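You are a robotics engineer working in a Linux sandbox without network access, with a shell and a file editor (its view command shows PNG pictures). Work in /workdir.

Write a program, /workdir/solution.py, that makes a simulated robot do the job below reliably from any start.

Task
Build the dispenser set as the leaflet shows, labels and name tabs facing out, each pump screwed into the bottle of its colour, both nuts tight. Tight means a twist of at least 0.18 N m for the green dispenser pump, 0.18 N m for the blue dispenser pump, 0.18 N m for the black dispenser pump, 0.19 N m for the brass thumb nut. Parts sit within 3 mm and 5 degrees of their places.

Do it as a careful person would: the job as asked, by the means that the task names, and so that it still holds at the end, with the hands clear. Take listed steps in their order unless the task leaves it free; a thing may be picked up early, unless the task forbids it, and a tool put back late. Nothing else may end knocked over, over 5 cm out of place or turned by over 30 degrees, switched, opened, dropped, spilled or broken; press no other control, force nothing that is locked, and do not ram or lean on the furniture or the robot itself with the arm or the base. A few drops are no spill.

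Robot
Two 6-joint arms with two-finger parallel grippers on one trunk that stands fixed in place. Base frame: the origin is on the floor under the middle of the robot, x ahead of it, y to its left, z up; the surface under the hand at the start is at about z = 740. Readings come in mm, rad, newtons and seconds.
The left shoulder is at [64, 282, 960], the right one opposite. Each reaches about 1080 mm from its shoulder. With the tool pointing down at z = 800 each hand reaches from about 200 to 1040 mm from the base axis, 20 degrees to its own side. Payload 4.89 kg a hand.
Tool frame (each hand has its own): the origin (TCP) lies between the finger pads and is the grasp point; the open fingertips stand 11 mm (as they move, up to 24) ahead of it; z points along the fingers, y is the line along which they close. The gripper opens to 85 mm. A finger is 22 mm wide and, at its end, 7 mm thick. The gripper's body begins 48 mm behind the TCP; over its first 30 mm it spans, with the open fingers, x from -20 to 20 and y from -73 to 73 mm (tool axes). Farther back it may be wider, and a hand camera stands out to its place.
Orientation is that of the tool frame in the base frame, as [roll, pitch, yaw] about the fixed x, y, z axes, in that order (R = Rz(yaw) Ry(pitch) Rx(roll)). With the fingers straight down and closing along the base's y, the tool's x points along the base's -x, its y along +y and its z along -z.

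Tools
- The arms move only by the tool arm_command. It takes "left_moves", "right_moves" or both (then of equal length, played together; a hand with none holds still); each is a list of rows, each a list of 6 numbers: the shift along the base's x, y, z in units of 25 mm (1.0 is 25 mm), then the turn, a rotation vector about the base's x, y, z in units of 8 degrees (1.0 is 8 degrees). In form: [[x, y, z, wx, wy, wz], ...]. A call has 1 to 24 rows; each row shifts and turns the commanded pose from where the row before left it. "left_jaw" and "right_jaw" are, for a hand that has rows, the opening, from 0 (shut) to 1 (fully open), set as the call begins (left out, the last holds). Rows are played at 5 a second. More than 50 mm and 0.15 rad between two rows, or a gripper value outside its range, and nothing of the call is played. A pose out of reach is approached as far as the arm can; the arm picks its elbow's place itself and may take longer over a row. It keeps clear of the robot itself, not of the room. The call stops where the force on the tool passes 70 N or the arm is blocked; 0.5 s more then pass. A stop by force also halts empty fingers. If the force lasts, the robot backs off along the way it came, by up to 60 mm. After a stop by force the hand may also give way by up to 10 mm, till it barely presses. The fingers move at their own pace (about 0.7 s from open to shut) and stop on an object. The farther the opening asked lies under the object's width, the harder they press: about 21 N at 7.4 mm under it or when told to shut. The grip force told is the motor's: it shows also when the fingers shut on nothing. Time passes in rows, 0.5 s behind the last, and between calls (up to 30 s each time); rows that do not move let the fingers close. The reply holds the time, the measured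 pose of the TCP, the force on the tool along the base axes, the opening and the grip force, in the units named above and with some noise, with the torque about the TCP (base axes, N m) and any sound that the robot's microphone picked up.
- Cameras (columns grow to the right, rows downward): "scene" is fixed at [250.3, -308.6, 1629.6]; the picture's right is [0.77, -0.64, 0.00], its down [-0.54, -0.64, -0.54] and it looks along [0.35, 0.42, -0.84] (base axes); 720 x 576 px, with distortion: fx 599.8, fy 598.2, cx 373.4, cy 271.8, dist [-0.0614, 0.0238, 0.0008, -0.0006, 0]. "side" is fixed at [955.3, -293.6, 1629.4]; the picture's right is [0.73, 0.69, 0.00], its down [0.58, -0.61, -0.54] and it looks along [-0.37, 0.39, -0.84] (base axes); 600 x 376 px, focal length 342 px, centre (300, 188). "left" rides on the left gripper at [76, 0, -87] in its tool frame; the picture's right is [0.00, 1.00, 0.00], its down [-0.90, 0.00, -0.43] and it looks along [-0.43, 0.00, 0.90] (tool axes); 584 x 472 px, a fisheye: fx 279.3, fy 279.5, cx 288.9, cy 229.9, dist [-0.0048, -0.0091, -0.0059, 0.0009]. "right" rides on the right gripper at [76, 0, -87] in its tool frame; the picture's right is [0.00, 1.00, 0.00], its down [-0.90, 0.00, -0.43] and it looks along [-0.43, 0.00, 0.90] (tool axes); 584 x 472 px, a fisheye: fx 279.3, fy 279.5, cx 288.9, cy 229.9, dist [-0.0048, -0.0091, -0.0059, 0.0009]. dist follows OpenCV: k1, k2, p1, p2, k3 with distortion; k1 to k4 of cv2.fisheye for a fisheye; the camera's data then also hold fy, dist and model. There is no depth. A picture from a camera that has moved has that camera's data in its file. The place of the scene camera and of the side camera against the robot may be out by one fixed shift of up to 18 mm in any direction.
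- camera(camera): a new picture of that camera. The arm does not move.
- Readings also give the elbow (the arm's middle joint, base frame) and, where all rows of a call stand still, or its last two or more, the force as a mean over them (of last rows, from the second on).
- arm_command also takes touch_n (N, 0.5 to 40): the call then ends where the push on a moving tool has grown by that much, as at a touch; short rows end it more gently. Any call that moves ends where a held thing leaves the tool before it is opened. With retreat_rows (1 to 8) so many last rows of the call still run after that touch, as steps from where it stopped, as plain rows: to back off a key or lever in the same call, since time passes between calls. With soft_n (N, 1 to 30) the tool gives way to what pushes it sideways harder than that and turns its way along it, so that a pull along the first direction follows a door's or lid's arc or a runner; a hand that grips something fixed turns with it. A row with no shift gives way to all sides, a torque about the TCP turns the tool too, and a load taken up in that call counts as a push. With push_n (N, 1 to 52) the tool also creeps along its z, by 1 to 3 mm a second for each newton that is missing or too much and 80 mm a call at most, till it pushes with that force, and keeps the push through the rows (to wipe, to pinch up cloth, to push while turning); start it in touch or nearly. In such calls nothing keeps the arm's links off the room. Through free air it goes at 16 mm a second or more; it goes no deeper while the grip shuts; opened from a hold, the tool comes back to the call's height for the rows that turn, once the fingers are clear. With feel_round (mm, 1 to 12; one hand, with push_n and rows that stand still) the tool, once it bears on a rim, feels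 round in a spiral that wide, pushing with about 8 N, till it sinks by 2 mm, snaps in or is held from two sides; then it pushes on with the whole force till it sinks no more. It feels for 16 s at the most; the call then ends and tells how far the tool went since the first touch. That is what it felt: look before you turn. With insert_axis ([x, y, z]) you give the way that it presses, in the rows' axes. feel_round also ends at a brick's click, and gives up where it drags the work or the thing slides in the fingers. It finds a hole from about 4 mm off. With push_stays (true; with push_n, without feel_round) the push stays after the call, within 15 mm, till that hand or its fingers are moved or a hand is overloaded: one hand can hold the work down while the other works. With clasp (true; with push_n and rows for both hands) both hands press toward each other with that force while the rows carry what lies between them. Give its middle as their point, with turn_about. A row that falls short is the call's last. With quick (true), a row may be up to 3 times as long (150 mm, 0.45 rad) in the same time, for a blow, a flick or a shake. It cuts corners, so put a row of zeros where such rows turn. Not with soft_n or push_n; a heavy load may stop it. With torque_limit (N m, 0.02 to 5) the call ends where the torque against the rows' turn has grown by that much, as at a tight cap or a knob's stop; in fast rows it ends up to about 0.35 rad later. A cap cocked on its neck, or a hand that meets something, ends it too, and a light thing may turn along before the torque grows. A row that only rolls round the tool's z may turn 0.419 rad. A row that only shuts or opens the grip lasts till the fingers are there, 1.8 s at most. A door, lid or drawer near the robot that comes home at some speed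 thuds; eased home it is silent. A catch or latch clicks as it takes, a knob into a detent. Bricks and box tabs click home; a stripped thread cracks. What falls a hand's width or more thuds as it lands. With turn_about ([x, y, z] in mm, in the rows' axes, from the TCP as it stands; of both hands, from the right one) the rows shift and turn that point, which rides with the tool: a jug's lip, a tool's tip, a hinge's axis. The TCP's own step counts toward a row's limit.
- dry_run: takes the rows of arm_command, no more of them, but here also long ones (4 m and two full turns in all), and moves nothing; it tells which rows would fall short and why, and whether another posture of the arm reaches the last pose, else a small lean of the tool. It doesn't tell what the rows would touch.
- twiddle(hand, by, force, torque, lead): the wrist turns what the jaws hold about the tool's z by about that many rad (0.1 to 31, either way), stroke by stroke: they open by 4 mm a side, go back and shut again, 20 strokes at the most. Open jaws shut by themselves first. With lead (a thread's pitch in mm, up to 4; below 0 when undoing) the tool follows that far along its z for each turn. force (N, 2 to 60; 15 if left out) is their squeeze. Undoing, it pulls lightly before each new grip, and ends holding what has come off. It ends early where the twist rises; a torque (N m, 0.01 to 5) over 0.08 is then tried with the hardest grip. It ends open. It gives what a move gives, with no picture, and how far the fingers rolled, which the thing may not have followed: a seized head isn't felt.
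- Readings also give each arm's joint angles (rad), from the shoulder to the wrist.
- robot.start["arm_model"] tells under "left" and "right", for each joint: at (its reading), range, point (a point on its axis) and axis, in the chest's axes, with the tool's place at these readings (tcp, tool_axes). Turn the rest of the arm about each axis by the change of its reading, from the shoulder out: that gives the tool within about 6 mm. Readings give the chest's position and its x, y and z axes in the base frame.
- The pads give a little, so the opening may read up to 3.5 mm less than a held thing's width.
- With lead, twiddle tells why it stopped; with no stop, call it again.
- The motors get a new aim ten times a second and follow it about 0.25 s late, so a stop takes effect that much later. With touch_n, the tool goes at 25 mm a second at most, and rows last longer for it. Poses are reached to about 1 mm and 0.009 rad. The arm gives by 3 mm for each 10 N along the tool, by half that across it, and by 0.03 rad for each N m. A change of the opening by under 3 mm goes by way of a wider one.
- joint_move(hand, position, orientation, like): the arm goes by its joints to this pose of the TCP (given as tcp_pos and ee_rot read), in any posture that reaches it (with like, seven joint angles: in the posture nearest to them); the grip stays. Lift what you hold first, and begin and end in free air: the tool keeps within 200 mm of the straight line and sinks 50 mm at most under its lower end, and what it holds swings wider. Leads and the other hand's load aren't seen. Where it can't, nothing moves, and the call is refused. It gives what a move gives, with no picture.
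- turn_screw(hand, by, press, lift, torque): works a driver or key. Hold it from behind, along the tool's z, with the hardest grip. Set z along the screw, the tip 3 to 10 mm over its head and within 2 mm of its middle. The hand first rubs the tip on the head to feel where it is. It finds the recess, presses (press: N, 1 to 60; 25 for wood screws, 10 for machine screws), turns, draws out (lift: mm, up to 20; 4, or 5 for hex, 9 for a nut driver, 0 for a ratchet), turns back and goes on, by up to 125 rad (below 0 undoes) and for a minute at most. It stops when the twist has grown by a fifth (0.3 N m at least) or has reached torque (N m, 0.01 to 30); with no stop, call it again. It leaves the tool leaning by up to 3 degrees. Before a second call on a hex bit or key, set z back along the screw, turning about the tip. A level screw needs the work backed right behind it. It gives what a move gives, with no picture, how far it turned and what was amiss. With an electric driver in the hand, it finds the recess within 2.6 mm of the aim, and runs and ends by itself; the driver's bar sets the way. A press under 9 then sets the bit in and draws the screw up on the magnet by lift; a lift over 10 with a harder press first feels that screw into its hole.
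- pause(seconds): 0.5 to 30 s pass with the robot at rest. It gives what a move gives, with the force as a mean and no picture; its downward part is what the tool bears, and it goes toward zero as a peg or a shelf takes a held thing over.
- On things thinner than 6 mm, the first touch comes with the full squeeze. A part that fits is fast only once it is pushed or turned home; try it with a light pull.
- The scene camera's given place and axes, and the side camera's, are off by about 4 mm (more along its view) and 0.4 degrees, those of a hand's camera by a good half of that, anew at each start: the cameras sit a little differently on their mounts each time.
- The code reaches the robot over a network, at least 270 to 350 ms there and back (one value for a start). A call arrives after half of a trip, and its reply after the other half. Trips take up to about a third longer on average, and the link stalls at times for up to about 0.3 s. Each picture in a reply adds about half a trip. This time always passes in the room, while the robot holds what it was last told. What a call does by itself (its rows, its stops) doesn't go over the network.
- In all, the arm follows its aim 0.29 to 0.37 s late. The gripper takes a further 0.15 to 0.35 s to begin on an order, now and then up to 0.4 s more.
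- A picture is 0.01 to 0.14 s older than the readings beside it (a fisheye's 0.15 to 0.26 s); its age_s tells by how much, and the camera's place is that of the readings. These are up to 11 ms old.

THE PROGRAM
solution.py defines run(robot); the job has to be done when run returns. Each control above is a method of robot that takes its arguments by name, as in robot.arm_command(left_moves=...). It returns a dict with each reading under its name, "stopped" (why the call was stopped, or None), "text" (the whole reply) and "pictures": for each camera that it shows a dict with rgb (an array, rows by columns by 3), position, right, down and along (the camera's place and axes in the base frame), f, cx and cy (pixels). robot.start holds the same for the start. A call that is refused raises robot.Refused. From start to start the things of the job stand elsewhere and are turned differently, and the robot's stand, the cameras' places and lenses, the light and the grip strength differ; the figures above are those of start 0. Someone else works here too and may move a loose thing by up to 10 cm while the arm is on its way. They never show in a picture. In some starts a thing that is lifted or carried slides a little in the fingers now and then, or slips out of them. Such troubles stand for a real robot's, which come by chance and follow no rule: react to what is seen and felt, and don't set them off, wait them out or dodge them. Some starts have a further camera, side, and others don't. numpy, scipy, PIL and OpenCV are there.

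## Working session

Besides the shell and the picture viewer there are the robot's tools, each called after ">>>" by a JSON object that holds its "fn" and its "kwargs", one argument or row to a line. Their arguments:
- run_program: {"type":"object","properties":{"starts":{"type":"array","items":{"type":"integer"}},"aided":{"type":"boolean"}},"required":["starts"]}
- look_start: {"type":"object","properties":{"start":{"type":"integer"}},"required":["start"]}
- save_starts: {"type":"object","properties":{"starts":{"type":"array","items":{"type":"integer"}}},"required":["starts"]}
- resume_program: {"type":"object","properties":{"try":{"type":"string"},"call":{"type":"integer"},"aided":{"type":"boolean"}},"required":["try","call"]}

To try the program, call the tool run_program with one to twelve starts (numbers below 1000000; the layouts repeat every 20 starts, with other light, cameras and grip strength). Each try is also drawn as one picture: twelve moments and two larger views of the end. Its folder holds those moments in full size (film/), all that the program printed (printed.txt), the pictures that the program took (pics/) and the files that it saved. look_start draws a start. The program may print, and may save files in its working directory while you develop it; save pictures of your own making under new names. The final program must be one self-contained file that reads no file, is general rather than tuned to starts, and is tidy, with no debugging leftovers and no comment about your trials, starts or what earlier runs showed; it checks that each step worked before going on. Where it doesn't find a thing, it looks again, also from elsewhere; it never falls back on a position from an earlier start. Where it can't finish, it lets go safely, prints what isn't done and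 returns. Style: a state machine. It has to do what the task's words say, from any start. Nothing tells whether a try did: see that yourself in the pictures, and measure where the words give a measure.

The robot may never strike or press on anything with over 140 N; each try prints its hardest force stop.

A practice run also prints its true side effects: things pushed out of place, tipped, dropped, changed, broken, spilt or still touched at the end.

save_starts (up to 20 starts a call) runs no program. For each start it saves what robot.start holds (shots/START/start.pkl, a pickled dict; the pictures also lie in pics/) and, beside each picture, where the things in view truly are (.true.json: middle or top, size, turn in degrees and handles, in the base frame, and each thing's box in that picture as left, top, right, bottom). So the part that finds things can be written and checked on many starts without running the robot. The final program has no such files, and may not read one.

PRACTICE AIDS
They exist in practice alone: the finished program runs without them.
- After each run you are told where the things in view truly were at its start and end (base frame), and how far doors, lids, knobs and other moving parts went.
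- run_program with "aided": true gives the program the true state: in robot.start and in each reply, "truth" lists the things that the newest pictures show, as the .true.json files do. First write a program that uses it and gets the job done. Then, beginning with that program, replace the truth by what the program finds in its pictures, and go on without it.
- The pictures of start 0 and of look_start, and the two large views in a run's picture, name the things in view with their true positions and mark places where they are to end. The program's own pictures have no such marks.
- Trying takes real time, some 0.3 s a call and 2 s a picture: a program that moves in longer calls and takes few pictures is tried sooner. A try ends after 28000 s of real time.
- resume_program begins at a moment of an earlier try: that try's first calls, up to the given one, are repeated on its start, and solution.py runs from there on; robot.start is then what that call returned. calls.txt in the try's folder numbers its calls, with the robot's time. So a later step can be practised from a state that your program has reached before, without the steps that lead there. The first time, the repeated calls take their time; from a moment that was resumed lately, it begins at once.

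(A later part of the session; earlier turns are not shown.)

```bash
cd /workdir; cat src/80_job.py | head -c 29000
```

```text
# --------------------------------------------------------------------------
# The job, as a state machine
# --------------------------------------------------------------------------

TIGHT_NM = 0.19
BOTTLE_PLAY = 26.7
OVER_FLAT_PARTS = 36.0
OVER_THE_TARGET = 50.0
OVER_ALL_PARTS = 195.0
MOST_SETBACKS = 21

# In the base's frame: (point, distance, bearing, slant) of the looks over the bench, and
# (x, y, z, yaw, lean) of the hand for the close looks at the base, which also calibrate the cameras.
SURVEY_LOOKS = {"left": (((-90, 300, 70), 300, 0, 42), ((-250, 240, 70), 300, -135, 40),
                         ((-190, 290, 70), 300, 75, 42), ((-10, 310, 70), 300, 85, 42)),
                "right": (((-80, -370, 0), 340, 20, 15), ((-210, -260, 0), 330, 0, 15),
                          ((-190, 0, 0), 310, 0, 15), ((-60, -280, 60), 280, -70, 25))}
BASE_LOOKS = ((-30, 60, 230, 35, 10), (-30, 0, 170, 0, 25), (-45, 0, 80, 75, 0), (-45, 0, 80, 0, 0),
              (-45, 0, 80, -75, 0))
SEARCH_SPOTS = ((-200, 0), (-200, 280), (-200, -280), (0, 290), (0, -380), (10, -190), (-50, 0))


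class State(enum.Enum):
    SURVEY = enum.auto()
    CHOOSE = enum.auto()
    FIND = enum.auto()
    PICK = enum.auto()
    DRAG = enum.auto()
    PLACE = enum.auto()
    SET_DOWN = enum.auto()
    CHECK = enum.auto()
    SCREW = enum.auto()
    STRAIGHTEN = enum.auto()
    REVIEW = enum.auto()
    RECOVER = enum.auto()
    END = enum.auto()


class Job:
    """Each state is a method of its name, which gives the next state. A setback leads to RECOVER."""

    def __init__(self, robot):
        self.robot = robot
        self.arms = (Arm(robot, "left"), Arm(robot, "right"))
        self.arm = self.arms[1]
        self.bench = None
        self.part = None
        self.transfer = None
        self.hold = None
        self.just_found = None
        self.set_nudged = False
        self.reviewed = False
        self.setbacks = Counter()

    def run(self):
        state = State.SURVEY
        while state is not State.END and self.setbacks[self.part] <= MOST_SETBACKS:
            try:
                state = self.step(state)
            except (Setback, self.robot.Refused) as trouble:
                print(f"{state.name}: {trouble}".split(";")[0])
                self.setbacks[self.part] += 1
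                state = State.RECOVER
        self.finish()

    def step(self, state):
        return getattr(self, state.name.lower())()

    # ---- moving and looking ----

    def use(self, arm):
        """One arm works at a time, while the other waits out of the way."""
        if arm is not self.arm:
            self.travel(self.arm.parking)
            self.arm = arm

    def travel(self, target, opening=None):
        """An empty hand goes over all parts, in case one has been moved."""
        arm, bench = self.arm, self.bench
        hand = np.vstack([hand_balls(round(width)) for width in (arm.opening, opening) if width is not None])
        lowest = max(target.p[2], bench.table + OVER_ALL_PARTS * (length((target.p - arm.aim.p)[:2]) > 60))
        route = bench.route(arm, target, hand, bench.solids(), lowest)
        if opening is not None and route[0].p[2] > arm.aim.p[2] + 5:
            arm.move(route.pop(0))
        arm.move(*route, opening=opening)

    def look_round(self, point, distance, slant, spread, screens=()):
        """Views of a point from the robot's side, and from that far round it to the left and right."""
        plans = {arm: [self.bench.lookout(arm, point, distance, side * spread, slant, screens) for side in (-1, 0, 1)]
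                 for arm in self.arms}
        self.use(min(self.arms, key=lambda arm: sum(conceded for _, conceded in plans[arm]) - 8 * (arm is self.arm)))
        views = []
        for tool, _ in plans[self.arm]:
            if tool:
                self.travel(tool, FULL_OPENING)
                views.append(self.arm.look())
        return views

    def follow_base(self, views):
        """The base stands loose, so see whether it has slid. Gives its motion."""
        bench = self.bench
        fit = Fit(base_edges(5), bench.base, views, [3, 3, 0, 0, 0, 1.5], (8, 5, 3, 2, 2))
        if fit.quality < 0.3:
            fit = sight_base(views, bench.base.p, 110, 20)
        ends = np.outer((-POST_Y, POST_Y), Y)
        if fit and fit.quality > 0.4 and fit.expected > 60:
            if length(fit.pose.at(ends) - bench.base.at(ends)).max() > (0.6 if len(views) > 1 else 2):
                return bench.move_base(fit.pose)
        return Pose()

    def follow_rack(self):
        """The rack stands loose too, and a fallen pump has to go back into it."""
        rack = self.bench.rack
        views = self.look_round(rack.p, 210, 22, 70) if rack else []
        fit = len(views) > 1 and sight_rack(views, rack)
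        if fit and fit.quality > 0.48 and length(rack.step_to(fit.pose)) > 3:
            self.bench.move_rack(fit.pose)

    def holding(self, width):
        return self.arm.opening > 1 and -3.6 < self.arm.opening - width < 2

    def bear(self, shift, force, speed=25):
        """Move the held part by a shift, or till it touches something. Tells whether it did."""
        touched = self.arm.feel(shift, force, speed)
        if not self.holding(self.transfer.grasp.width):
            raise Setback(f"the {self.part.name} has slipped out")
        return touched

    def let_go(self):
        arm, part = self.arm, self.part
        part.pose, self.hold = arm.pose @ self.hold, None
        part.last_seen = part.pose.at(part.core)
        arm.grip(arm.opening + LETTING_GO)
        self.rise()

    def rise(self):
        """Lift the open hand clear of the part."""
        self.arm.move(self.over(self.arm.aim), speed=80)

    def over(self, tool, gap=22):
        """The pose above a grasp in which the fingers are clear of the part."""
        rise = self.part.top(self.part.pose) + gap - tool.at(fingertip(0) * Z)[2]
        return backed_off(tool, max(rise, gap / 2))

    def reach_down(self, tool):
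        """Bring the open fingers down round the part, by feel."""
        arm = self.arm
        if arm.feel(tool.p - arm.aim.at_height(arm.pose.p[2]).p, 4, speed=25) and arm.pose.p[2] > tool.p[2] + 3:
            raise Setback(f"the fingers met something over the {self.part.name}")
        arm.settle(tool, across=0.6, up=1.2)

    def close_on(self, width):
        self.arm.grip(0)
        if not self.holding(width):
            raise Setback(f"the fingers did not close on the {self.part.name}")

    # ---- SURVEY: find the base, calibrate both hands on it, and find the parts ----

    def survey(self):
        base = self.find_base()
        self.arms[0].move(self.arms[0].parking)
        self.bench, self.arm = Bench(base, self.arms), self.arms[1]
        views, base_views = [], []
        for arm in reversed(self.arms):
            self.use(arm)
            for point, *way in SURVEY_LOOKS[arm.side]:
                self.travel(base @ viewpoint(np.array(point, float), *way), FULL_OPENING)
                views.append(arm.look())
            for x, y, z, yaw, lean in BASE_LOOKS:
                self.travel(base @ Pose([x, y * arm.outward, z], pointing_down(yaw * arm.outward, lean)), 0)
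                base_views.append(arm.look())
            arm.calibrate(views + base_views)
        fit = Fit(base_edges(5), base, base_views + views, [10, 10, 10, 0, 0, 5], (8, 6, 4, 3, 2, 2),
                  mounts=[arm.mount for arm in self.arms])
        if fit.quality < 0.75:
            raise Setback("the base could not be measured")
        self.bench = Bench(fit.pose, self.arms)
        self.take_stock(views)
        return State.CHOOSE

    def find_base(self):
        """The base, as seen from where the hands are or else from further to the middle."""
        views = []
        for x in (None, 560, 740):
            for arm in self.arms:
                if x:
                    arm.move(arm.aim.at_height(1080), Pose([x, 210 * arm.outward, 1080], pointing_down()))
                views.append(arm.look())
            fit = sight_base(views, [720, 0, 740], 260, 8)
            if fit and fit.best_quality > 0.45:
                return fit.pose
        raise Setback("the base is nowhere to be seen")

    def take_stock(self, views):
        """Black has the most look-alikes, so it comes last: parts that share a stand are sought near each other."""
        bench = self.bench
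        for part in sorted(bench.parts, key=lambda part: part.colour == "black"):
            ground = bench.base.at(corners(*(np.arange(*span, part.grain) for span in WORK_AREA), [0]))
            for mate in bench.parts:
                if part.stand and type(mate) is type(part) and mate.measured and mate.stored_at:
                    ground = ground[length((ground - mate.pose.p)[:, :2]) < 170]
                    part.last_seen = mate.last_seen
            fits = convincing(standing(bench, part, views, ground))
            sure = [fit.pose for fit in fits if fit.best_quality > 0.65]
            if sure and isinstance(part, Nut):
                part.seen_at(min(sure, key=lambda pose: length(pose.p - part.goal.p)))
            elif fits:
                part.seen_at(fits[0].pose)
            part.measured = bool(sure) and not isinstance(part, Bottle)

    # ---- CHOOSE: the next part in the leaflet's order, unless another needs seeing to first ----

    def choose(self):
        waiting = [part for part in self.bench.parts if not part.finished]
        if not waiting:
            return State.END if self.reviewed else State.REVIEW
        first = [part for part in waiting if not part.pose] or [part for part in waiting if part.in_the_way]
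        if not first and not waiting[0].seated:
            first = [part for part in waiting[1:3] if self.bench.would_be_hemmed_in(part)]
        self.part = (first or waiting)[0]
        return State.CHECK if self.part.seated else State.PICK if self.part.measured else State.FIND

    # ---- FIND: look closely at each place where the part seems to be ----

    def find(self):
        part = self.part
        if isinstance(part, Pump):
            self.follow_rack()
        for guess in itertools.filterfalse(part.is_doubtful, self.guesses()):
            part.pose = guess
            from_the_side = isinstance(part, (Bottle, Tab)) and guess.tilt < 45
            views = self.look_for_part(guess.at(part.core), 200, 40 if from_the_side else 25, 90)
            part.pose = measure(self.bench, part, views) if len(views) > 1 else None
            if part.pose:
                part.seen_at(part.pose)
                part.measured, part.seated, self.just_found = True, self.sits(part, part.pose), part
                if part.taken:
                    self.follow_neighbours(views)
                return State.CHOOSE
        self.setbacks[part] += 0 if part.dead_ends else MOST_SETBACKS // 3
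        part.dead_ends = []
        raise Setback(f"the {part.name} is nowhere to be seen")

    def guesses(self):
        """Where the part is thought to be, then what is seen near its last place, then further off."""
        part, bench = self.part, self.bench
        if part.pose:
            yield part.pose
        spots = [bench.base.at([x, y, 0]) for x, y in SEARCH_SPOTS]
        if part.last_seen is not None:
            last = np.r_[part.last_seen[:2], bench.table]
            spots = [last] + sorted(spots, key=lambda spot: length(spot - last))
        views = []
        for spot in spots:
            views += self.look_for_part(spot + 25 * Z, 290, 35 if isinstance(part, Bottle) else 22, 70)
            if len(views) > 1:
                yield from sightings(bench, part, views, disc(spot, 200, part.grain))

    def follow_neighbours(self, views):
        """A part that fell or was dragged may have pushed the bar or the trough aside."""
        outline = balls(self.part.pose.at(self.part.skin), 0)
        for other in self.bench.parts:
            if isinstance(other, (Bar, Trough)) and other.pose and not other.taken:
                if clearance(outline, other.solids_at(other.pose), 20) < 20:
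                    other.seen_at(measure(self.bench, other, views) or other.pose)

    def look_for_part(self, *where):
        solids, decoys = self.bench.solids(self.part), self.bench.decoys(self.part)
        return [view.heed(solids, decoys) for view in self.look_round(*where, solids)]

    # ---- PICK: look again from just above the part, take it and lift it out ----

    def pick(self):
        part, bench = self.part, self.bench
        its_turn = all(other.finished for other in bench.parts[:bench.parts.index(part)])
        part.in_the_way = False
        self.transfer = len(part.failed_takes) < 3 and ((its_turn and bench.delivery(part, part.pose))
                                                        or bench.detour(part, part.pose) or bench.extraction(part))
        if not self.transfer:
            return State.DRAG
        arm, grasp, part.pose, _, target, way_in, _ = self.transfer
        part.failed_takes.append(part.pose @ grasp.pose)
        self.use(arm)
        if length(part.pose.at(part.middle) - part.set_on.at(part.middle)) < 15 or way_in.any():
            self.travel(self.over((part.pose @ grasp.pose).shifted(way_in)), grasp.opening)
        else:
            part.pose = self.last_look(grasp)
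        tool = part.pose @ grasp.pose
        arm.move(self.over(tool.shifted(way_in), 10), speed=60)
        if way_in.any():
            self.reach_down(tool.shifted(way_in))
        self.reach_down(tool)
        self.close_on(grasp.width)
        self.hold = grasp.pose.inv().shifted(arm.pose.step_to(tool)[:3] * [1, 0, 1])
        part.taken, part.measured, part.failed_takes = True, False, []
        self.lift_out()
        return State.PLACE if part.is_near(target, part.set_on) else State.SET_DOWN

    def lift_out(self):
        """A fallen pump is lifted by feel, and put back if its tube snags."""
        part, arm, take = self.part, self.arm, self.transfer
        trail = [arm.aim]
        for shift in filter(np.any, (take.way_in, *take.way_out)):
            self.bear(shift, 5)
            trail.append(arm.aim)
        lifted = arm.aim.at_height(max(trail[0].p[2] + part.lift, arm.aim.p[2] + 5))
        if isinstance(part, Pump) and part.pose.tilt > 60 and self.bear(lifted.p - arm.aim.p, 4 + part.snags):
            arm.move(*reversed(trail), speed=40)
            self.let_go()
            part.snags += 1
            raise Setback(f"the {part.name} is caught on something")
        arm.move(lifted, speed=60)

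    def last_look(self, grasp):
        """Go over the part and give its pose as seen from there. A standing bottle's band only shows aslant."""
        part, arm = self.part, self.arm
        over = self.over(part.pose @ grasp.pose)
        if isinstance(part, Bottle) and part.pose.tilt < 3:
            aslant = over.R[2, 0] < 0.05
            self.travel(over if aslant else self.over(Pose(part.pose.p, pointing_down(over.yaw + 180))), grasp.opening)
            fit = Fit(part.edges, part.pose, [arm.look()], [3, 3, 0, 0, 0, 0])
            if fit.quality > 0.3 and length(fit.pose.p - part.pose.p) < 3:
                self.travel(over)
                return part.pose
        else:
            self.travel(over, grasp.opening)
            fit = fit_level(part, part.pose, [arm.look().heed(self.bench.solids(part), ())], (10, 7, 4, 2.5, 2))
            if fit.quality > 0.72 and part.is_near(fit.pose, part.pose):
                return fit.pose
            if self.just_found is part and (fit.expected < 20 or fit.quality > 0.3):
                return part.pose
        raise Setback(f"the {part.name} is not where it was")

    # ---- DRAG: slide a lying part that can't be taken to where it can ----

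    def drag(self):
        """The fingers press on the part's back, or hook into the bar's middle hole."""
        part = self.part
        self.setbacks[part] += 1
        part.failed_takes = part.failed_takes[-1:]
        drag = part.top(part.pose) - part.bottom(part.pose) < 60 and next(self.bench.drags(part), None)
        if not drag:
            if not self.bench.mark_hindrance(part):
                part.dead_ends.append(part.pose.at(part.core))
            raise Setback(f"no hand can take the {part.name}")
        arm, tool, shift = drag
        self.use(arm)
        self.travel(self.over(tool), 0)
        if arm.feel(tool.p - 4 * Z - arm.aim.p, 2):
            arm.play([arm.aim] * 3 + arm.line(arm.aim, arm.aim.shifted(shift), 25),
                     push_n=min(3 + self.setbacks[part], 9), insert_axis=[0, 0, -1])
        elif isinstance(part, Bar):
            arm.feel(shift, 8, speed=25)
        else:
            raise Setback(f"the {part.name} is not where it was")
        part.seen_at(part.pose.shifted(shift))
        part.measured, self.set_nudged = False, True
        self.rise()
        return State.FIND

    # ---- PLACE: carry the part to its place in the set, feel it in and let go ----

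    def place(self):
        part = self.part
        target = self.follow_base([self.carry()]) @ self.transfer.target
        self.transfer = self.transfer._replace(target=target)
        if isinstance(part, Pump):
            target = Pose(np.r_[self.bench.partner(part, Bottle).pose.at(84 * Z)[:2], target.p[2]], target.R)
        self.set_nudged = True
        if isinstance(part, Trough):
            self.lay_in(target @ self.hold.inv())
        else:
            self.insert(target @ self.hold.inv())
        self.let_go()
        part.pose, part.seated, part.turned = target, True, 0.0
        return State.CHECK

    def carry(self):
        """Bring the part over its target and see how it sits in the fingers. Gives that view."""
        arm, part, bench, hold = self.arm, self.part, self.bench, self.hold
        solids, sagged = bench.solids(part), hold.shifted(-part.sag * arm.aim.R[2])
        hand = np.vstack([hand_balls(round(arm.opening)), *(balls(way.at(part.skin), 0) for way in (hold, sagged))])
        lowest = arm.aim.p[2] + bench.table + OVER_FLAT_PARTS - part.bottom(arm.aim @ hold)
        target = self.transfer.target.shifted(max(part.lift, OVER_THE_TARGET) * Z) @ hold.inv()
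        route = bench.route(arm, target, hand, solids, lowest, lambda tool: bench.hazard(tool.at(hold.p), solids))
        arm.move(*route, speed=150)
        if not self.holding(self.transfer.grasp.width):
            raise Setback(f"the {part.name} has slipped")
        view = arm.look()
        self.hold = hold_in(view, part, hold)
        if length(hold.step_to(self.hold)[3:]) > 10:
            raise Setback(f"the {part.name} has swung in the fingers")
        return view

    def lower(self, height, force, speed=15):
        """Lower the hand to a height, or till its load touches something. Gives the height it got to."""
        self.bear((height - self.arm.aim.p[2]) * Z, force, speed)
        return self.arm.pose.p[2]

    def insert(self, seat):
        """Lower the hand to its seat. Where the part catches on a rim, lift it and try just beside.

        A bottle or the trough that can't be moved aside is in already: it hangs lower in the fingers than was seen.
        """
        part, arm, floor = self.part, self.arm, seat.p[2]
        arm.move(seat.at_height(arm.aim.p[2] - 4), speed=60)
        rim = floor + (14 if isinstance(part, Pump) else part.entry)
        if self.lower(rim, 3, speed=25) > rim + 6:
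            raise Setback(f"the {part.name} meets something on its way in")
        untried = disc(np.zeros(3), 2.6, 0.6)
        for attempt in range(12):
            spot = seat.shifted(untried[0]).at_height(arm.aim.p[2] + 4 * (attempt > 0))
            if attempt:
                arm.move(arm.aim.at_height(spot.p[2]), spot, speed=40)
            arm.settle(spot, self.hold.at(part.guides))
            enclosed = attempt > 0 and arm.pressed and isinstance(part, (Bottle, Trough))
            caught = self.lower(floor - 8, 6) > floor + part.sunk
            tried = (arm.pose.p - seat.p) * [1, 1, 0]
            if caught and attempt % 4 == 0 and not isinstance(part, (Pump, Trough)):
                arm.play([arm.aim] * 3, push_n=8, feel_round=3, insert_axis=[0, 0, -1])
            if enclosed or arm.pose.p[2] < floor + part.sunk:
                return
            untried = untried[1:][length(untried[1:] - tried) > 1.0]
            if not len(untried):
                break
        raise Setback(f"the {part.name} does not go in")

    def lay_in(self, seat):
        """The trough is held by one end. That end goes in first; drawn to its wall and wagged, the other follows."""
        arm, inward = self.arm, unit(((seat @ self.hold).p - seat.p) * [1, 1, 0])
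        self.insert(seat.shifted(1.5 * inward))
        arm.play([arm.aim.shifted(-back * inward).turned(angle * Z)
                  for back, angle in np.repeat([(3, 0), (2, 1.2), (2, -1.2), (2, 0)], 3, axis=0)])

    # ---- SET_DOWN: put the part on a spare spot, to be taken anew from there ----

    def set_down(self):
        part, target = self.part, self.transfer.target
        self.carry()
        seat = target @ self.hold.inv()
        if isinstance(part, Pump) and part.is_near(target, part.stored_at):
            arrived = self.feed_into_rack(seat)
        else:
            arrived = self.lower(seat.p[2] - 10 - part.sag, 4, speed=25) < seat.p[2] + 12 + part.sag / 2
        if not arrived:
            self.bench.strays += part.solids_at(target)
            raise Setback(f"the {part.name} can't be set down here")
        self.bench.strays.clear()
        self.let_go()
        self.setbacks[part] += 1
        if self.set_nudged:
            self.measure_set()
        return State.FIND

    def feed_into_rack(self, seat):
        """Get the tube of a pump, which may hang askew, into its rack, then its body. Tells whether they went in."""
        arm = self.arm

        def left():
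            return arm.pose.p[2] - seat.p[2]

        def probe(start, end):
            arm.move(arm.aim.at_height(start.p[2]), start, speed=60)
            arm.feel(end.at_height(seat.p[2] - 9).p - start.p, 3.5, speed=25)
            return left()

        if not any(probe(seat.shifted(shift), seat) < 45 for shift in disc(117 * Z, 13, 6)):
            return False
        starts = map(seat.shifted, disc((left() + 6) * Z, 5, 2.5))
        return left() < 9 or any(probe(start, start) < 9 for start in starts)

    # ---- CHECK: see that the part sits in its place ----

    def check(self):
        part = self.part
        seen = self.seen_in_set(part, [self.arm.look()]) if part.thread and not part.tight else None
        if not self.sits(part, seen):
            seen = self.seen_in_set(part, self.look_at_set(part))
        if not self.sits(part, seen):
            later = self.bench.parts[self.bench.parts.index(part) + 1:]
            if not part.turned and (isinstance(part, (Trough, Tab)) or not any(other.seated for other in later)):
                part.pose, part.seated = seen, False
            raise Setback(f"the {part.name} does not sit in its place")
        if isinstance(part, Bottle):
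            part.pose = seen
        if part.thread and not part.tight:
            return State.SCREW
        if isinstance(part, Pump):
            part.pose = level(*part.pose.p, seen.yaw)
            return State.STRAIGHTEN
        if isinstance(part, Bar):
            self.measure_set()
        part.finished = True
        return State.CHOOSE

    def look_at_set(self, part):
        if isinstance(part, Bottle):
            views = self.look_round(part.goal.at([0, 0, 70]), 200, 55, 30)
        else:
            views = self.look_round(part.goal.at(part.core), 200, 35, 45)
        if views:
            self.follow_base(views)
            self.set_nudged = False
        return views

    def seen_in_set(self, part, views):
        """The pose in which the views show a part that has been put in, or None."""
        if not views:
            return None
        fit = max((fit_free(part, pose, views, 0.25) for pose in part.ways_to_sit()), key=lambda fit: fit.quality)
        if fit.best_quality < (0.5 if isinstance(part, Tab) else 0.4):
            return None
        return part.right_way_round(fit.pose, views, part.pose) if isinstance(part, (Bottle, Tab)) else fit.pose

    def sits(self, part, pose):
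        """Whether that is the part's place for now. A bottle's last few degrees are left to STRAIGHTEN."""
        if not pose:
            return False
        place = part.goal if part.tight else part.set_on.shifted(-part.pitch * part.turned / 360 * Z)
        askew = 0 if part.thread else abs(wrap(pose.yaw - place.yaw, 360 / len(part.spins)))
        raised = abs(pose.at(part.guides)[:, 2] - place.p[2]).max()
        leeway = 30 if isinstance(part, Bottle) else 5
        return max(length(pose.p - place.p), raised) < 3 and pose.tilt < 5 and askew < leeway

    def measure_set(self):
        """See where the base and the bottles are after a nudge: the pumps have to hit their necks."""
        bottles = self.bench.every(Bottle)
        views = self.look_at_set(bottles[1])
        for bottle in bottles:
            seen = bottle.seated and self.seen_in_set(bottle, views)
            if self.sits(bottle, seen):
                bottle.pose = seen

    # ---- SCREW: turn a nut or a pump down, stroke by stroke, till it is tight ----

    def screw(self):
        part = self.part
        arm, grasp = self.go_over_thread(), part.turning
        while part.turned < part.thread + 720:
            self.take_thread()
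            first = arm.posture(arm.pose).roll
            part.tight = self.stroke()
            angle = first - arm.posture(arm.pose).roll
            part.turned += angle
            height = max(part.pose.p[2] - part.pitch * angle / 360, part.goal.p[2])
            if part.tight and isinstance(part, Pump):
                arm.twist(-BOTTLE_PLAY, step=5, rest=2)
                angle -= BOTTLE_PLAY
            part.pose = part.pose.turned(-angle * Z).at_height(height)
            arm.grip(grasp.opening)
            if part.tight or isinstance(part, Pump):
                self.rise()
            if part.tight:
                return State.CHECK
        part.turned = 0.0
        raise Setback(f"the {part.name} does not get tight")

    def go_over_thread(self):
        part = self.part
        over = self.over(part.pose @ part.turning.pose)
        self.use(max(self.arms, key=lambda arm: min(arm.posture(over).spare, 30) + (arm is self.arm)))
        self.travel(self.over(self.wound_back()), part.turning.opening)
        return self.arm

    def wound_back(self):
        """The grasp on a threaded part that leaves the wrist the most room to turn it clockwise."""
        part, arm = self.part, self.arm
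        tools = [part.pose.turned(yaw * Z) @ part.turning.pose for yaw in part.turning_yaws]
        limit = ROLL_LIMIT - (2 if part.turned < part.thread - 60 else BOTTLE_PLAY + 5)
        return max((tool for tool in tools if arm.posture(tool).roll < limit), key=lambda tool: arm.posture(tool).roll)

    def take_thread(self):
        arm, tool, width = self.arm, self.wound_back(), self.part.turning.width
        arm.twist(arm.posture(arm.aim).roll - arm.posture(tool).roll)
        if arm.pose.p[2] > tool.p[2] + 5:
            self.reach_down(tool)
        else:
            arm.settle(tool, across=1.3, up=1.0)
        self.close_on(width)

    def stroke(self):
        """Turn the held part as far as the wrist goes, slowly near its seat. Tells whether it got tight."""
        part, arm = self.part, self.arm

        def left():
            return arm.posture(arm.aim).roll + ROLL_LIMIT

        if part.turned == 0:
            arm.play([arm.aim.shifted(-1.2 * Z)])
        end = arm.posture(arm.aim).roll - (part.thread - 70 - part.turned)
        for _ in range(40):
            if left() < 4 or arm.torque > 0.1:
                break
            free = min(arm.posture(arm.aim).roll - end, left())
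            if free > 5:
                stop = arm.twist(free, pitch=part.pitch, rest=2, torque_limit=0.15)
            else:
                stop = arm.twist(min(left(), 60), step=3, pitch=part.pitch, rest=2, torque_limit=0.1)
            if stop and left() > 7:
                arm.twist(4, step=2.1, rest=2)
        return self.tighten(left())

    def tighten(self, room):
        """Turn on in small steps till the twist, as a mean of three readings, is well over what is asked.

        Where the fingers slip before that, a smaller margin will do.
        """
        twists, most = [], 0.0
        for _ in range(int(min(room, 80) / 2)):
            self.arm.twist(2, rest=2)
            twists.append(self.arm.torque)
            most = max(most, sum(twists[-3:]) / 3)
            if most > TIGHT_NM + 0.09:
                return True
        return most > TIGHT_NM + 0.05

    # ---- STRAIGHTEN: a bottle turns along with its pump, so turn its label back to the fr
```

```bash
cd /workdir; cat src/80_job.py | tail -c +29001; wc src/*
```

```text
ont ----

    def straighten(self):
        """Where the nozzle has ended a little askew, it shares that with the label."""
        pump = self.part
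        bottle = self.bench.partner(pump, Bottle)
        for attempt in range(4):
            seen = self.seen_in_set(bottle, self.look_at_set(bottle))
            if not seen:
                break
            bottle.pose = seen
            if abs(bottle.askew) > 2.8:
                angle = np.clip(bottle.askew, -BOTTLE_PLAY, BOTTLE_PLAY)
            elif attempt == 0 and 3.5 < abs(pump.askew) < 9:
                angle = np.clip((pump.askew + bottle.askew) / 2, -2.2, 2.2)
            else:
                pump.finished = True
                return State.CHOOSE
            arm = self.go_over_thread()
            self.take_thread()
            arm.twist(angle, step=3, rest=2)
            pump.pose = pump.pose.turned(-angle * Z)
            arm.grip(pump.turning.opening)
            self.rise()
        raise Setback(f"the label of the {bottle.name} does not face out")

    # ---- REVIEW: look the whole set over, and check again what seems amiss ----

    def review(self):
        views = self.look_round(self.bench.base.at([-30, 0, 70]), 250, 45, 35)
        self.reviewed = True
        for part in self.bench.parts:
            seen = self.seen_in_set(part, views)
            if not self.sits(part, seen):
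                part.finished = False
            elif isinstance(part, Bottle) and abs(wrap(seen.yaw - part.goal.yaw)) > 3.5:
                self.bench.partner(part, Pump).finished = False
        return State.CHOOSE

    # ---- RECOVER: back off, and try again with a fresh look ----

    def recover(self):
        arm, part = self.arm, self.part
        if not part:
            arm.move(arm.aim.at_height(arm.parking.p[2]), arm.parking)
            return State.SURVEY
        if self.hold and arm.grip(0) > 1:
            return self.keep_load()
        if self.hold:
            part.pose, part.last_seen = None, (arm.pose @ self.hold).at(part.core)
            self.hold, self.set_nudged = None, True
        part.measured = False
        arm.grip(arm.opening + LETTING_GO)
        arm.feel(-45 * arm.aim.R[:, 2], 10, speed=25)
        self.travel(arm.parking)
        if self.set_nudged:
            self.measure_set()
        return State.CHOOSE

    def keep_load(self):
        """The part is still in the fingers, maybe only just. Have it set down, if there is a spot for it."""
        arm, part, take = self.arm, self.part, self.transfer
        if not self.holding(take.grasp.width):
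            self.hold = self.hold.shifted(-part.sag * arm.aim.R[2])
        clear = (take.target @ self.hold.inv()).p[2] + max(part.lift, OVER_THE_TARGET)
        arm.move(arm.aim.at_height(max(clear, arm.aim.p[2] + 5)), speed=40)
        take = take._replace(grasp=take.grasp._replace(pose=self.hold.inv(), width=round(arm.opening)))
        self.transfer = self.bench.into_the_open(part, arm.aim @ self.hold, [take]) or take
        return State.PLACE if part.is_near(self.transfer.target, part.set_on) else State.SET_DOWN

    # ---- the end: empty hands, out of the way, and a word on what is left ----

    def finish(self):
        for deed in (self.put_load_down, self.withdraw) if self.bench else ():
            try:
                deed()
            except (Setback, self.robot.Refused) as trouble:
                print(f"END: {trouble}")
        left = [part.name for part in self.bench.parts if not part.finished] if self.bench else ["everything"]
        print(f"Not done: {', '.join(left)}." if left else "The dispenser set is built.")

    def put_load_down(self):
        if self.hold and self.recover() is State.SET_DOWN:
            self.set_down()

    def withdraw(self):
        arm = self.arm
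        if self.hold:
            arm.feel((self.bench.table - arm.aim.p[2]) * Z, 4, speed=25)
            self.let_go()
        arm.grip(arm.opening + LETTING_GO)
        self.travel(arm.parking)


def run(robot):
    Job(robot).run()
   240   1117   9112 src/10_geometry.py
   312   1945  16560 src/20_vision.py
   102    549   4106 src/30_shapes.py
   354   2450  17261 src/40_parts.py
   189   1101   9186 src/50_arm.py
   385   2840  22550 src/60_bench.py
   131    947   7164 src/70_finding.py
   712   3544  33029 src/80_job.py
  2425  14493 118968 total
```

```bash
cd /workdir; sed -n 112,152p src/60_bench.py; dev/rng 033 909 255 330 170
```

```text
        return self.supports(*without, in_its_turn=in_its_turn) + self.leaflets()

    def supports(self, *without, in_its_turn=False):
        """Those of the solids that something can rest on."""
        solids = self.fixtures + self.strays
        built = self.parts[:self.parts.index(without[0])] if in_its_turn else ()
        for part in self.parts:
            pose = part.goal if part in built and not part.seated else part.pose
            if part.stored_at:
                solids += [solid.moved(part.stored_at) for solid in part.stand]
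            if pose and part not in without:
                solids += part.solids_at(pose)
        return solids

    def decoys(self, part):
        """The solids of the other parts that are of this one's colour all over."""
        return [solid.moved(other.pose) for other in self.parts for solid in other.solids
                if other.pose and other is not part and other.colour == part.colour and not isinstance(other, Bottle)]

    def room(self, arm, tool, hand, solids, enough):
        """How far an arm, with these balls for its hand, keeps off the solids and the other arm."""
        other = self.arms[arm is self.arms[0]]
        limbs, hand = arm.limbs(tool), np.c_[tool.at(hand[:, :3]), hand[:, 3]]
        own = np.vstack([limbs, balls(hand[::20, :3], 20)])
        foreign = np.vstack([other.limbs(other.parking), balls([other.parking.at(-80 * Z)], 125)])
        apart = (length(own[:, None, :3] - foreign[:, :3]) - own[:, 3:] - foreign[:, 3]).min()
        return min(apart - ARMS_APART, clearance(hand, solids, enough), clearance(limbs[11:], solids, enough))

    def can_descend(self, arm, tool, opening, rise, solids):
        """Whether the hand can come down to a pose from that far above it."""
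        poses = (backed_off(tool, z) for z in np.linspace(0, rise, int(rise / 15) + 2))
        return (arm.reaches(tool) and arm.reaches(backed_off(tool, rise))
                and all(self.room(arm, pose, hand_balls(opening), solids, 1.0) >= 0 for pose in poses))

    def hazard(self, point, solids):
        """How bad it would be to lose a load at a point: it is best carried low, over the open table."""
        local = self.base.inv().at(point)
        free = max(clearance(balls([[*point[:2], self.table + BASE_TOP]], 0), solids, 30), 0)
        return (local[2] + 20) * (3 - free / 15 + np.clip(WELL_ON_THE_TABLE.distance(local) / 10, 0, 20))

    def route(self, arm, target, hand, solids, lowest, toll=lambda pose: 0):
#255 shot 58 left FIND left nut
#255 guess q 0.96 1.00 n 126 left nut [598.1,283.6,753.5] 123.2 t180.0 | TRUE ([598,283,740] 69.0 t0,180)
#256 l 24 {jaw: 1.0} [597.9,278.2,956.6] [1.574] w 84.9 g0 F [0.3,0.4,0.7] 
#257 l 5 {jaw: 1.0} [596.7,277.4,853.1] [1.576] w 84.9 g0 F [1.3,-0.7,-0.9] 
#259 shot 59 left FIND left nut
#260 l 15 {jaw: 1.0} [603.2,284,852.6] [3.14] w 84.9 g0 F [-0.2,0.8,0] 
#262 shot 60 left FIND left nut
#263 l 16 {jaw: 1.0} [597.9,289.3,851.6] [-1.574] w 84.9 g0 F [-0.8,0.3,0.1] 
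#265 shot 61 left FIND left nut
#265 measure q 0.08 0.10 n 126 left nut [597.8,283.6,753.5] 154.8 t180.0 | TRUE ([598,283,740] 69.0 t0,180)
#265 STATE PICK left nut 635.5 611 104
#266 l 23 [381.2,600.6,1079.2] [-3.14] w 84.9 g0 F [-0.8,0.2,-1] 
#267 r 24 {jaw: 0.51} [591.2,276.3,1065.3] [-2.361] w 42.9 g0 F [-0.6,0.4,0.4] 
#268 r 8 {jaw: 0.51} [590.3,277.1,793] [-2.361] w 42.9 g0 F [-0.6,0.6,0.1] 
#270 shot 62 right PICK left nut
#270 over q 0.81 0.81 n 42 left nut [597.5,284.6,753.5] 41.3 t180.0 | TRUE ([598,283,740] 69.0 t0,180)
#271 r 2 [590,276.7,779.5] [-2.42] w 42.9 g0 F [0.3,0,-0.6] 
#272 r 3 {touch_n: 4} [590,277.3,765.4] [-2.42] w 42.9 g0 F [-0.2,-0.2,-0.6] 
#272 TRANSFER right w 27 tool [590,275.8,765.5] -135.2 t135.0 to [396,-129.4,753] 108.3 t90.0 tool [408.1,-129.4,764] 179.9 t135.0
#273 r 3 {jaw: 0.0} [590.1,277.3,765.5] [-2.419] w 24.7 g35 F [0.26,0.07,0.44] 
#274 r 2 [590.9,278.5,788.2] [-2.421] w 24.7 g35 F [-0.4,-0.5,-0.3] 
#274 STATE SET_DOWN left nut 680.3 680 122
#275 r 24 [417,-100.7,820.7] [-3.093] w 24.7 g36 F [-0.2,-0.1,-0.1] 
#276 r 3 [410.4,-129.2,812.9] [3.14] w 24.7 g35 F [0.6,-0.5,-0.8] 
#278 shot 63 right SET_DOWN left nut
#278 held q 0.84 0.54 n 19 left nut [397.4,-128.9,802.1] -144.9 t89.9 | TRUE ([392,-129,785] 90.0 t0,90)
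#278 HOLDFIT [ 1.36 0.08 0.41 0.07 -26.41 0.02] EXP [397.4,-128.9,802.1] -144.9 t89.9
#279 r 12 {touch_n: 4} [409.7,-129.7,764.4] [3.141] w 24.7 g35 F [-0.4,0.8,1] STOP12 
#280 r 3 {jaw: 0.36} [409.3,-130.5,764.8] [-3.141] w 31.1 g0 F [-0.11,0.16,-0.1] 
#281 r 5 [409.6,-129.5,806.6] [-3.141] w 31.1 g0 F [0.3,-0.3,0.3] 
#281 STATE FIND left nut 701.5 706 127
#281 guess q 0.84 0.54 n 19 left nut [397,-129.5,753.8] -162.7 t89.8 | TRUE ([391,-130,735] 89.0 t0,90)
#282 r 2 [412.1,-130,862.9] [-3.141] w 31.1 g0 F [0.2,-0.5,0.7] 
#283 r 17 {jaw: 1.0} [388.3,-135.6,862.6] [1.571] w 85.4 g0 F [-1,0.4,0.1] 
#285 shot 64 right FIND left nut
#286 r 14 {jaw: 1.0} [392.2,-129.3,862.1] [3.141] w 85.4 g0 F [-0.3,-0.3,-0.3] 
#288 shot 65 right FIND left nut
#289 r 16 {jaw: 1.0} [387.4,-124.2,863.4] [-1.571] w 85.4 g0 F [0,0.5,-0.2] 
#291 shot 66 right FIND left nut
#291 measure q 0.13 0.20 n 126 left nut [397.2,-129.9,752.9] -90.5 t90.0 | TRUE ([391,-130,735] 89.0 t0,90)
#291 STATE PICK left nut 721.0 720 129
#292 r 22 [380.7,-599.8,1080.9] [3.136] w 85.4 g0 F [-0.1,-0.9,0.8] 
#292 over-miss q 0.13 0.20 n 126 left nut [397.2,-129.9,752.9] -90.5 t90.0 | TRUE ([391,-130,735] 89.0 t0,90)
#292 SETBACK the left hand has no clear way
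#292 STATE RECOVER left nut 731.1 770 143
#293 l 3 {jaw: 1.0} [381.3,600.5,1079.2] [-3.138] w 84.9 g0 F [0.23,0.02,0.04] 
#294 l 9 {touch_n: 10} [381.7,599.6,1124.1] [-3.138] w 84.9 g0 F [-1.1,0.5,-0.1] 
#295 l 2 [381.5,600.8,1080.4] [-3.138] w 84.9 g0 F [-0.9,-0.5,-0.2] 
#295 STATE FIND left nut 749.0 776 143
#295 guess q 0.13 0.20 n 126 left nut [397.2,-129.9,752.9] -90.5 t90.0 | TRUE ([391,-130,735] 89.0 t0,90)
#296 l 24 {jaw: 1.0} [387.6,-134.7,904.2] [1.58] w 84.9 g0 F [0.4,-0.3,-0.2] 
#297 l 2 {jaw: 1.0} [387.8,-133.9,860.9] [1.58] w 84.9 g0 F [0,0.3,0.1] 
#299 shot 67 left FIND left nut
#300 l 15 {jaw: 1.0} [392.8,-130.2,861.3] [-3.14] w 84.9 g0 F [0.4,1.3,1.3] 
#302 shot 68 left FIND left nut
#303 l 15 {jaw: 1.0} [387,-124,861] [-1.567] w 84.9 g0 F [0.2,-0.3,0.3] 
#305 shot 69 left FIND left nut
#305 measure q 0.17 0.18 n 126 left nut [398,-130.1,752.8] -90.3 t90.0 | TRUE ([391,-130,735] 89.0 t0,90)
#305 STATE PICK left nut 770.0 792 146
#306 l 24 {jaw: 0.51} [379.9,-18.2,861.4] [2.462] w 42.9 g0 F [-0.1,-1.1,0.9] 
#307 l 24 {jaw: 0.51} [371.4,-93.8,861.5] [-3.042,-1.08,-0.092] w 42.9 g0 F [-0.6,-0.2,0] 
#308 l 4 {jaw: 0.51} [371.1,-130.6,805.6] [-3.048,-1.08,-0.091] w 42.9 g0 F [-0.9,0.3,0.1] 
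#310 shot 70 left PICK left nut
#310 over q 0.90 0.90 n 42 left nut [398.5,-130.6,752.8] 89.2 t90.0 | TRUE ([391,-130,735] 89.0 t0,90)
#311 l 2 [371.3,-130.6,805.2] [-3.046,-1.079,-0.091] w 42.9 g0 F [-0.6,0.2,-0.1] 
#311 SETBACK the left was short of its aim
#311 STATE RECOVER left nut 804.7 856 161
#312 l 3 {jaw: 0.58} [371.3,-130.6,805.2] [-3.046,-1.079,-0.091] w 48.8 g0 F [0.05,0.01,-0.11] 
#313 l 9 {touch_n: 10} [332.2,-131.2,826.9] [-3.045,-1.081,-0.09] w 48.8 g0 F [0.2,-0.5,-0.2] 
#313 SETBACK the left hand has no clear way
#313 STATE RECOVER left nut 809.4 865 163
#314 l 3 {jaw: 0.64} [331.9,-131.7,826.9] [-3.045,-1.078,-0.091] w 55.0 g0 F [0.16,0.03,-0.05] 
#315 l 9 {touch_n: 10} [292.9,-133.7,848.7] [-3.046,-1.081,-0.091] w 55.0 g0 F [-0.9,0.4,0.4] 
#315 SETBACK the left hand has no clear way
#315 STATE RECOVER left nut 816.1 877 165
#316 l 3 {jaw: 0.72} [293,-133.7,848.6] [-3.046,-1.079,-0.09] w 60.9 g0 F [-0.05,-0.15,0.07] 
#317 l 9 {touch_n: 10} [253.5,-133.8,870.3] [-3.045,-1.08,-0.092] w 60.9 g0 F [-0.6,0.2,-0.2] 
#317 SETBACK the left hand has no clear way
#317 STATE RECOVER left nut 823.0 884 167
#318 l 3 {jaw: 0.79} [253.5,-133.8,870.4] [-3.046,-1.079,-0.091] w 66.8 g0 F [0.02,0.07,0.21] 
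#319 l 9 {touch_n: 10} [246.4,-134.2,874.1] [-3.046,-1.078,-0.092] w 66.8 g0 F [-0.2,-0.1,-0.3] 
#319 SETBACK the left hand has no clear way
#319 STATE RECOVER left nut 828.7 891 168
#320 l 3 {jaw: 0.86} [246.4,-134.2,874] [-3.046,-1.078,-0.092] w 73.0 g0 F [0.01,-0.02,-0.08] 
#321 l 10 {touch_n: 10} [244.4,-134.6,875.9] [-3.048,-1.08,-0.09] w 73.0 g0 F [-0.8,-0.5,1.1] 
#321 SETBACK the left hand has no clear way
#321 STATE RECOVER left nut 834.0 896 170
#322 l 3 {jaw: 0.93} [244.5,-134.6,875.8] [-3.046,-1.079,-0.091] w 78.7 g0 F [0.05,0.24,0.11] 
#323 l 10 {touch_n: 10} [244.5,-134.6,875.9] [-3.046,-1.079,-0.091] w 78.7 g0 F [-0.2,-0.8,0.5] 
#323 SETBACK the left hand has no clear way
#323 STATE RECOVER left nut 838.5 901 171
#324 l 3 {jaw: 1.0} [311.9,-204.2,802.3] [-3.129,-1.361,0.232] w 55.0 g0 F [5.86,-10.69,-5.42] STOP3 the force on the tool passed its limit at 480 N (the readings are fro
#325 l 9 {touch_n: 10} [343.4,-203.8,811.1] [2.465,-1.309,1.065] w 54.4 g0 F [0.9,-0.7,0.1] STOP3 the arm was blocked (hand on the robots body)
#325 SETBACK the left hand has no clear way
#325 STATE RECOVER left nut 846.6 904 171
#326 l 3 {jaw: 0.71} [344.6,-204.2,810.4] [2.468,-1.307,1.061] w 60.4 g0 F [-0.19,0.24,-0.14] {the left wrist leant on something,up to 39 N: ,hardest press of base,trunk 
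#327 l 10 {touch_n: 10} [343.8,-203,810.2] [2.475,-1.305,1.059] w 60.4 g0 F [-0.3,-0.2,0.5] STOP3 the arm was blocked (hand on the other arm)
#327 SETBACK the left hand has no clear way
#327 STATE RECOVER left nut 850.3 905 172
#328 l 3 {jaw: 0.78} [343.7,-202.9,810.1] [2.471,-1.306,1.063] w 66.6 g0 F [0.03,-0.1,0.05] {the left wrist leant on something,up to 40 N: ,hardest press of base,trunk or
#329 l 10 {touch_n: 10} [343.1,-202.6,810] [2.471,-1.306,1.061] w 66.6 g0 F [0.8,-0.2,0.5] STOP3 the arm was blocked (hand on the other arm)
#329 SETBACK the left hand has no clear way
#329 STATE RECOVER left nut 853.9 907 172
#330 l 3 {jaw: 0.85} [343.3,-202.3,810] [2.473,-1.305,1.061] w 72.5 g0 F [0,-0.1,0.05] {hardest press of base,trunk or arm so far: 411 N,stops so far: 4,the hardest at 48
```

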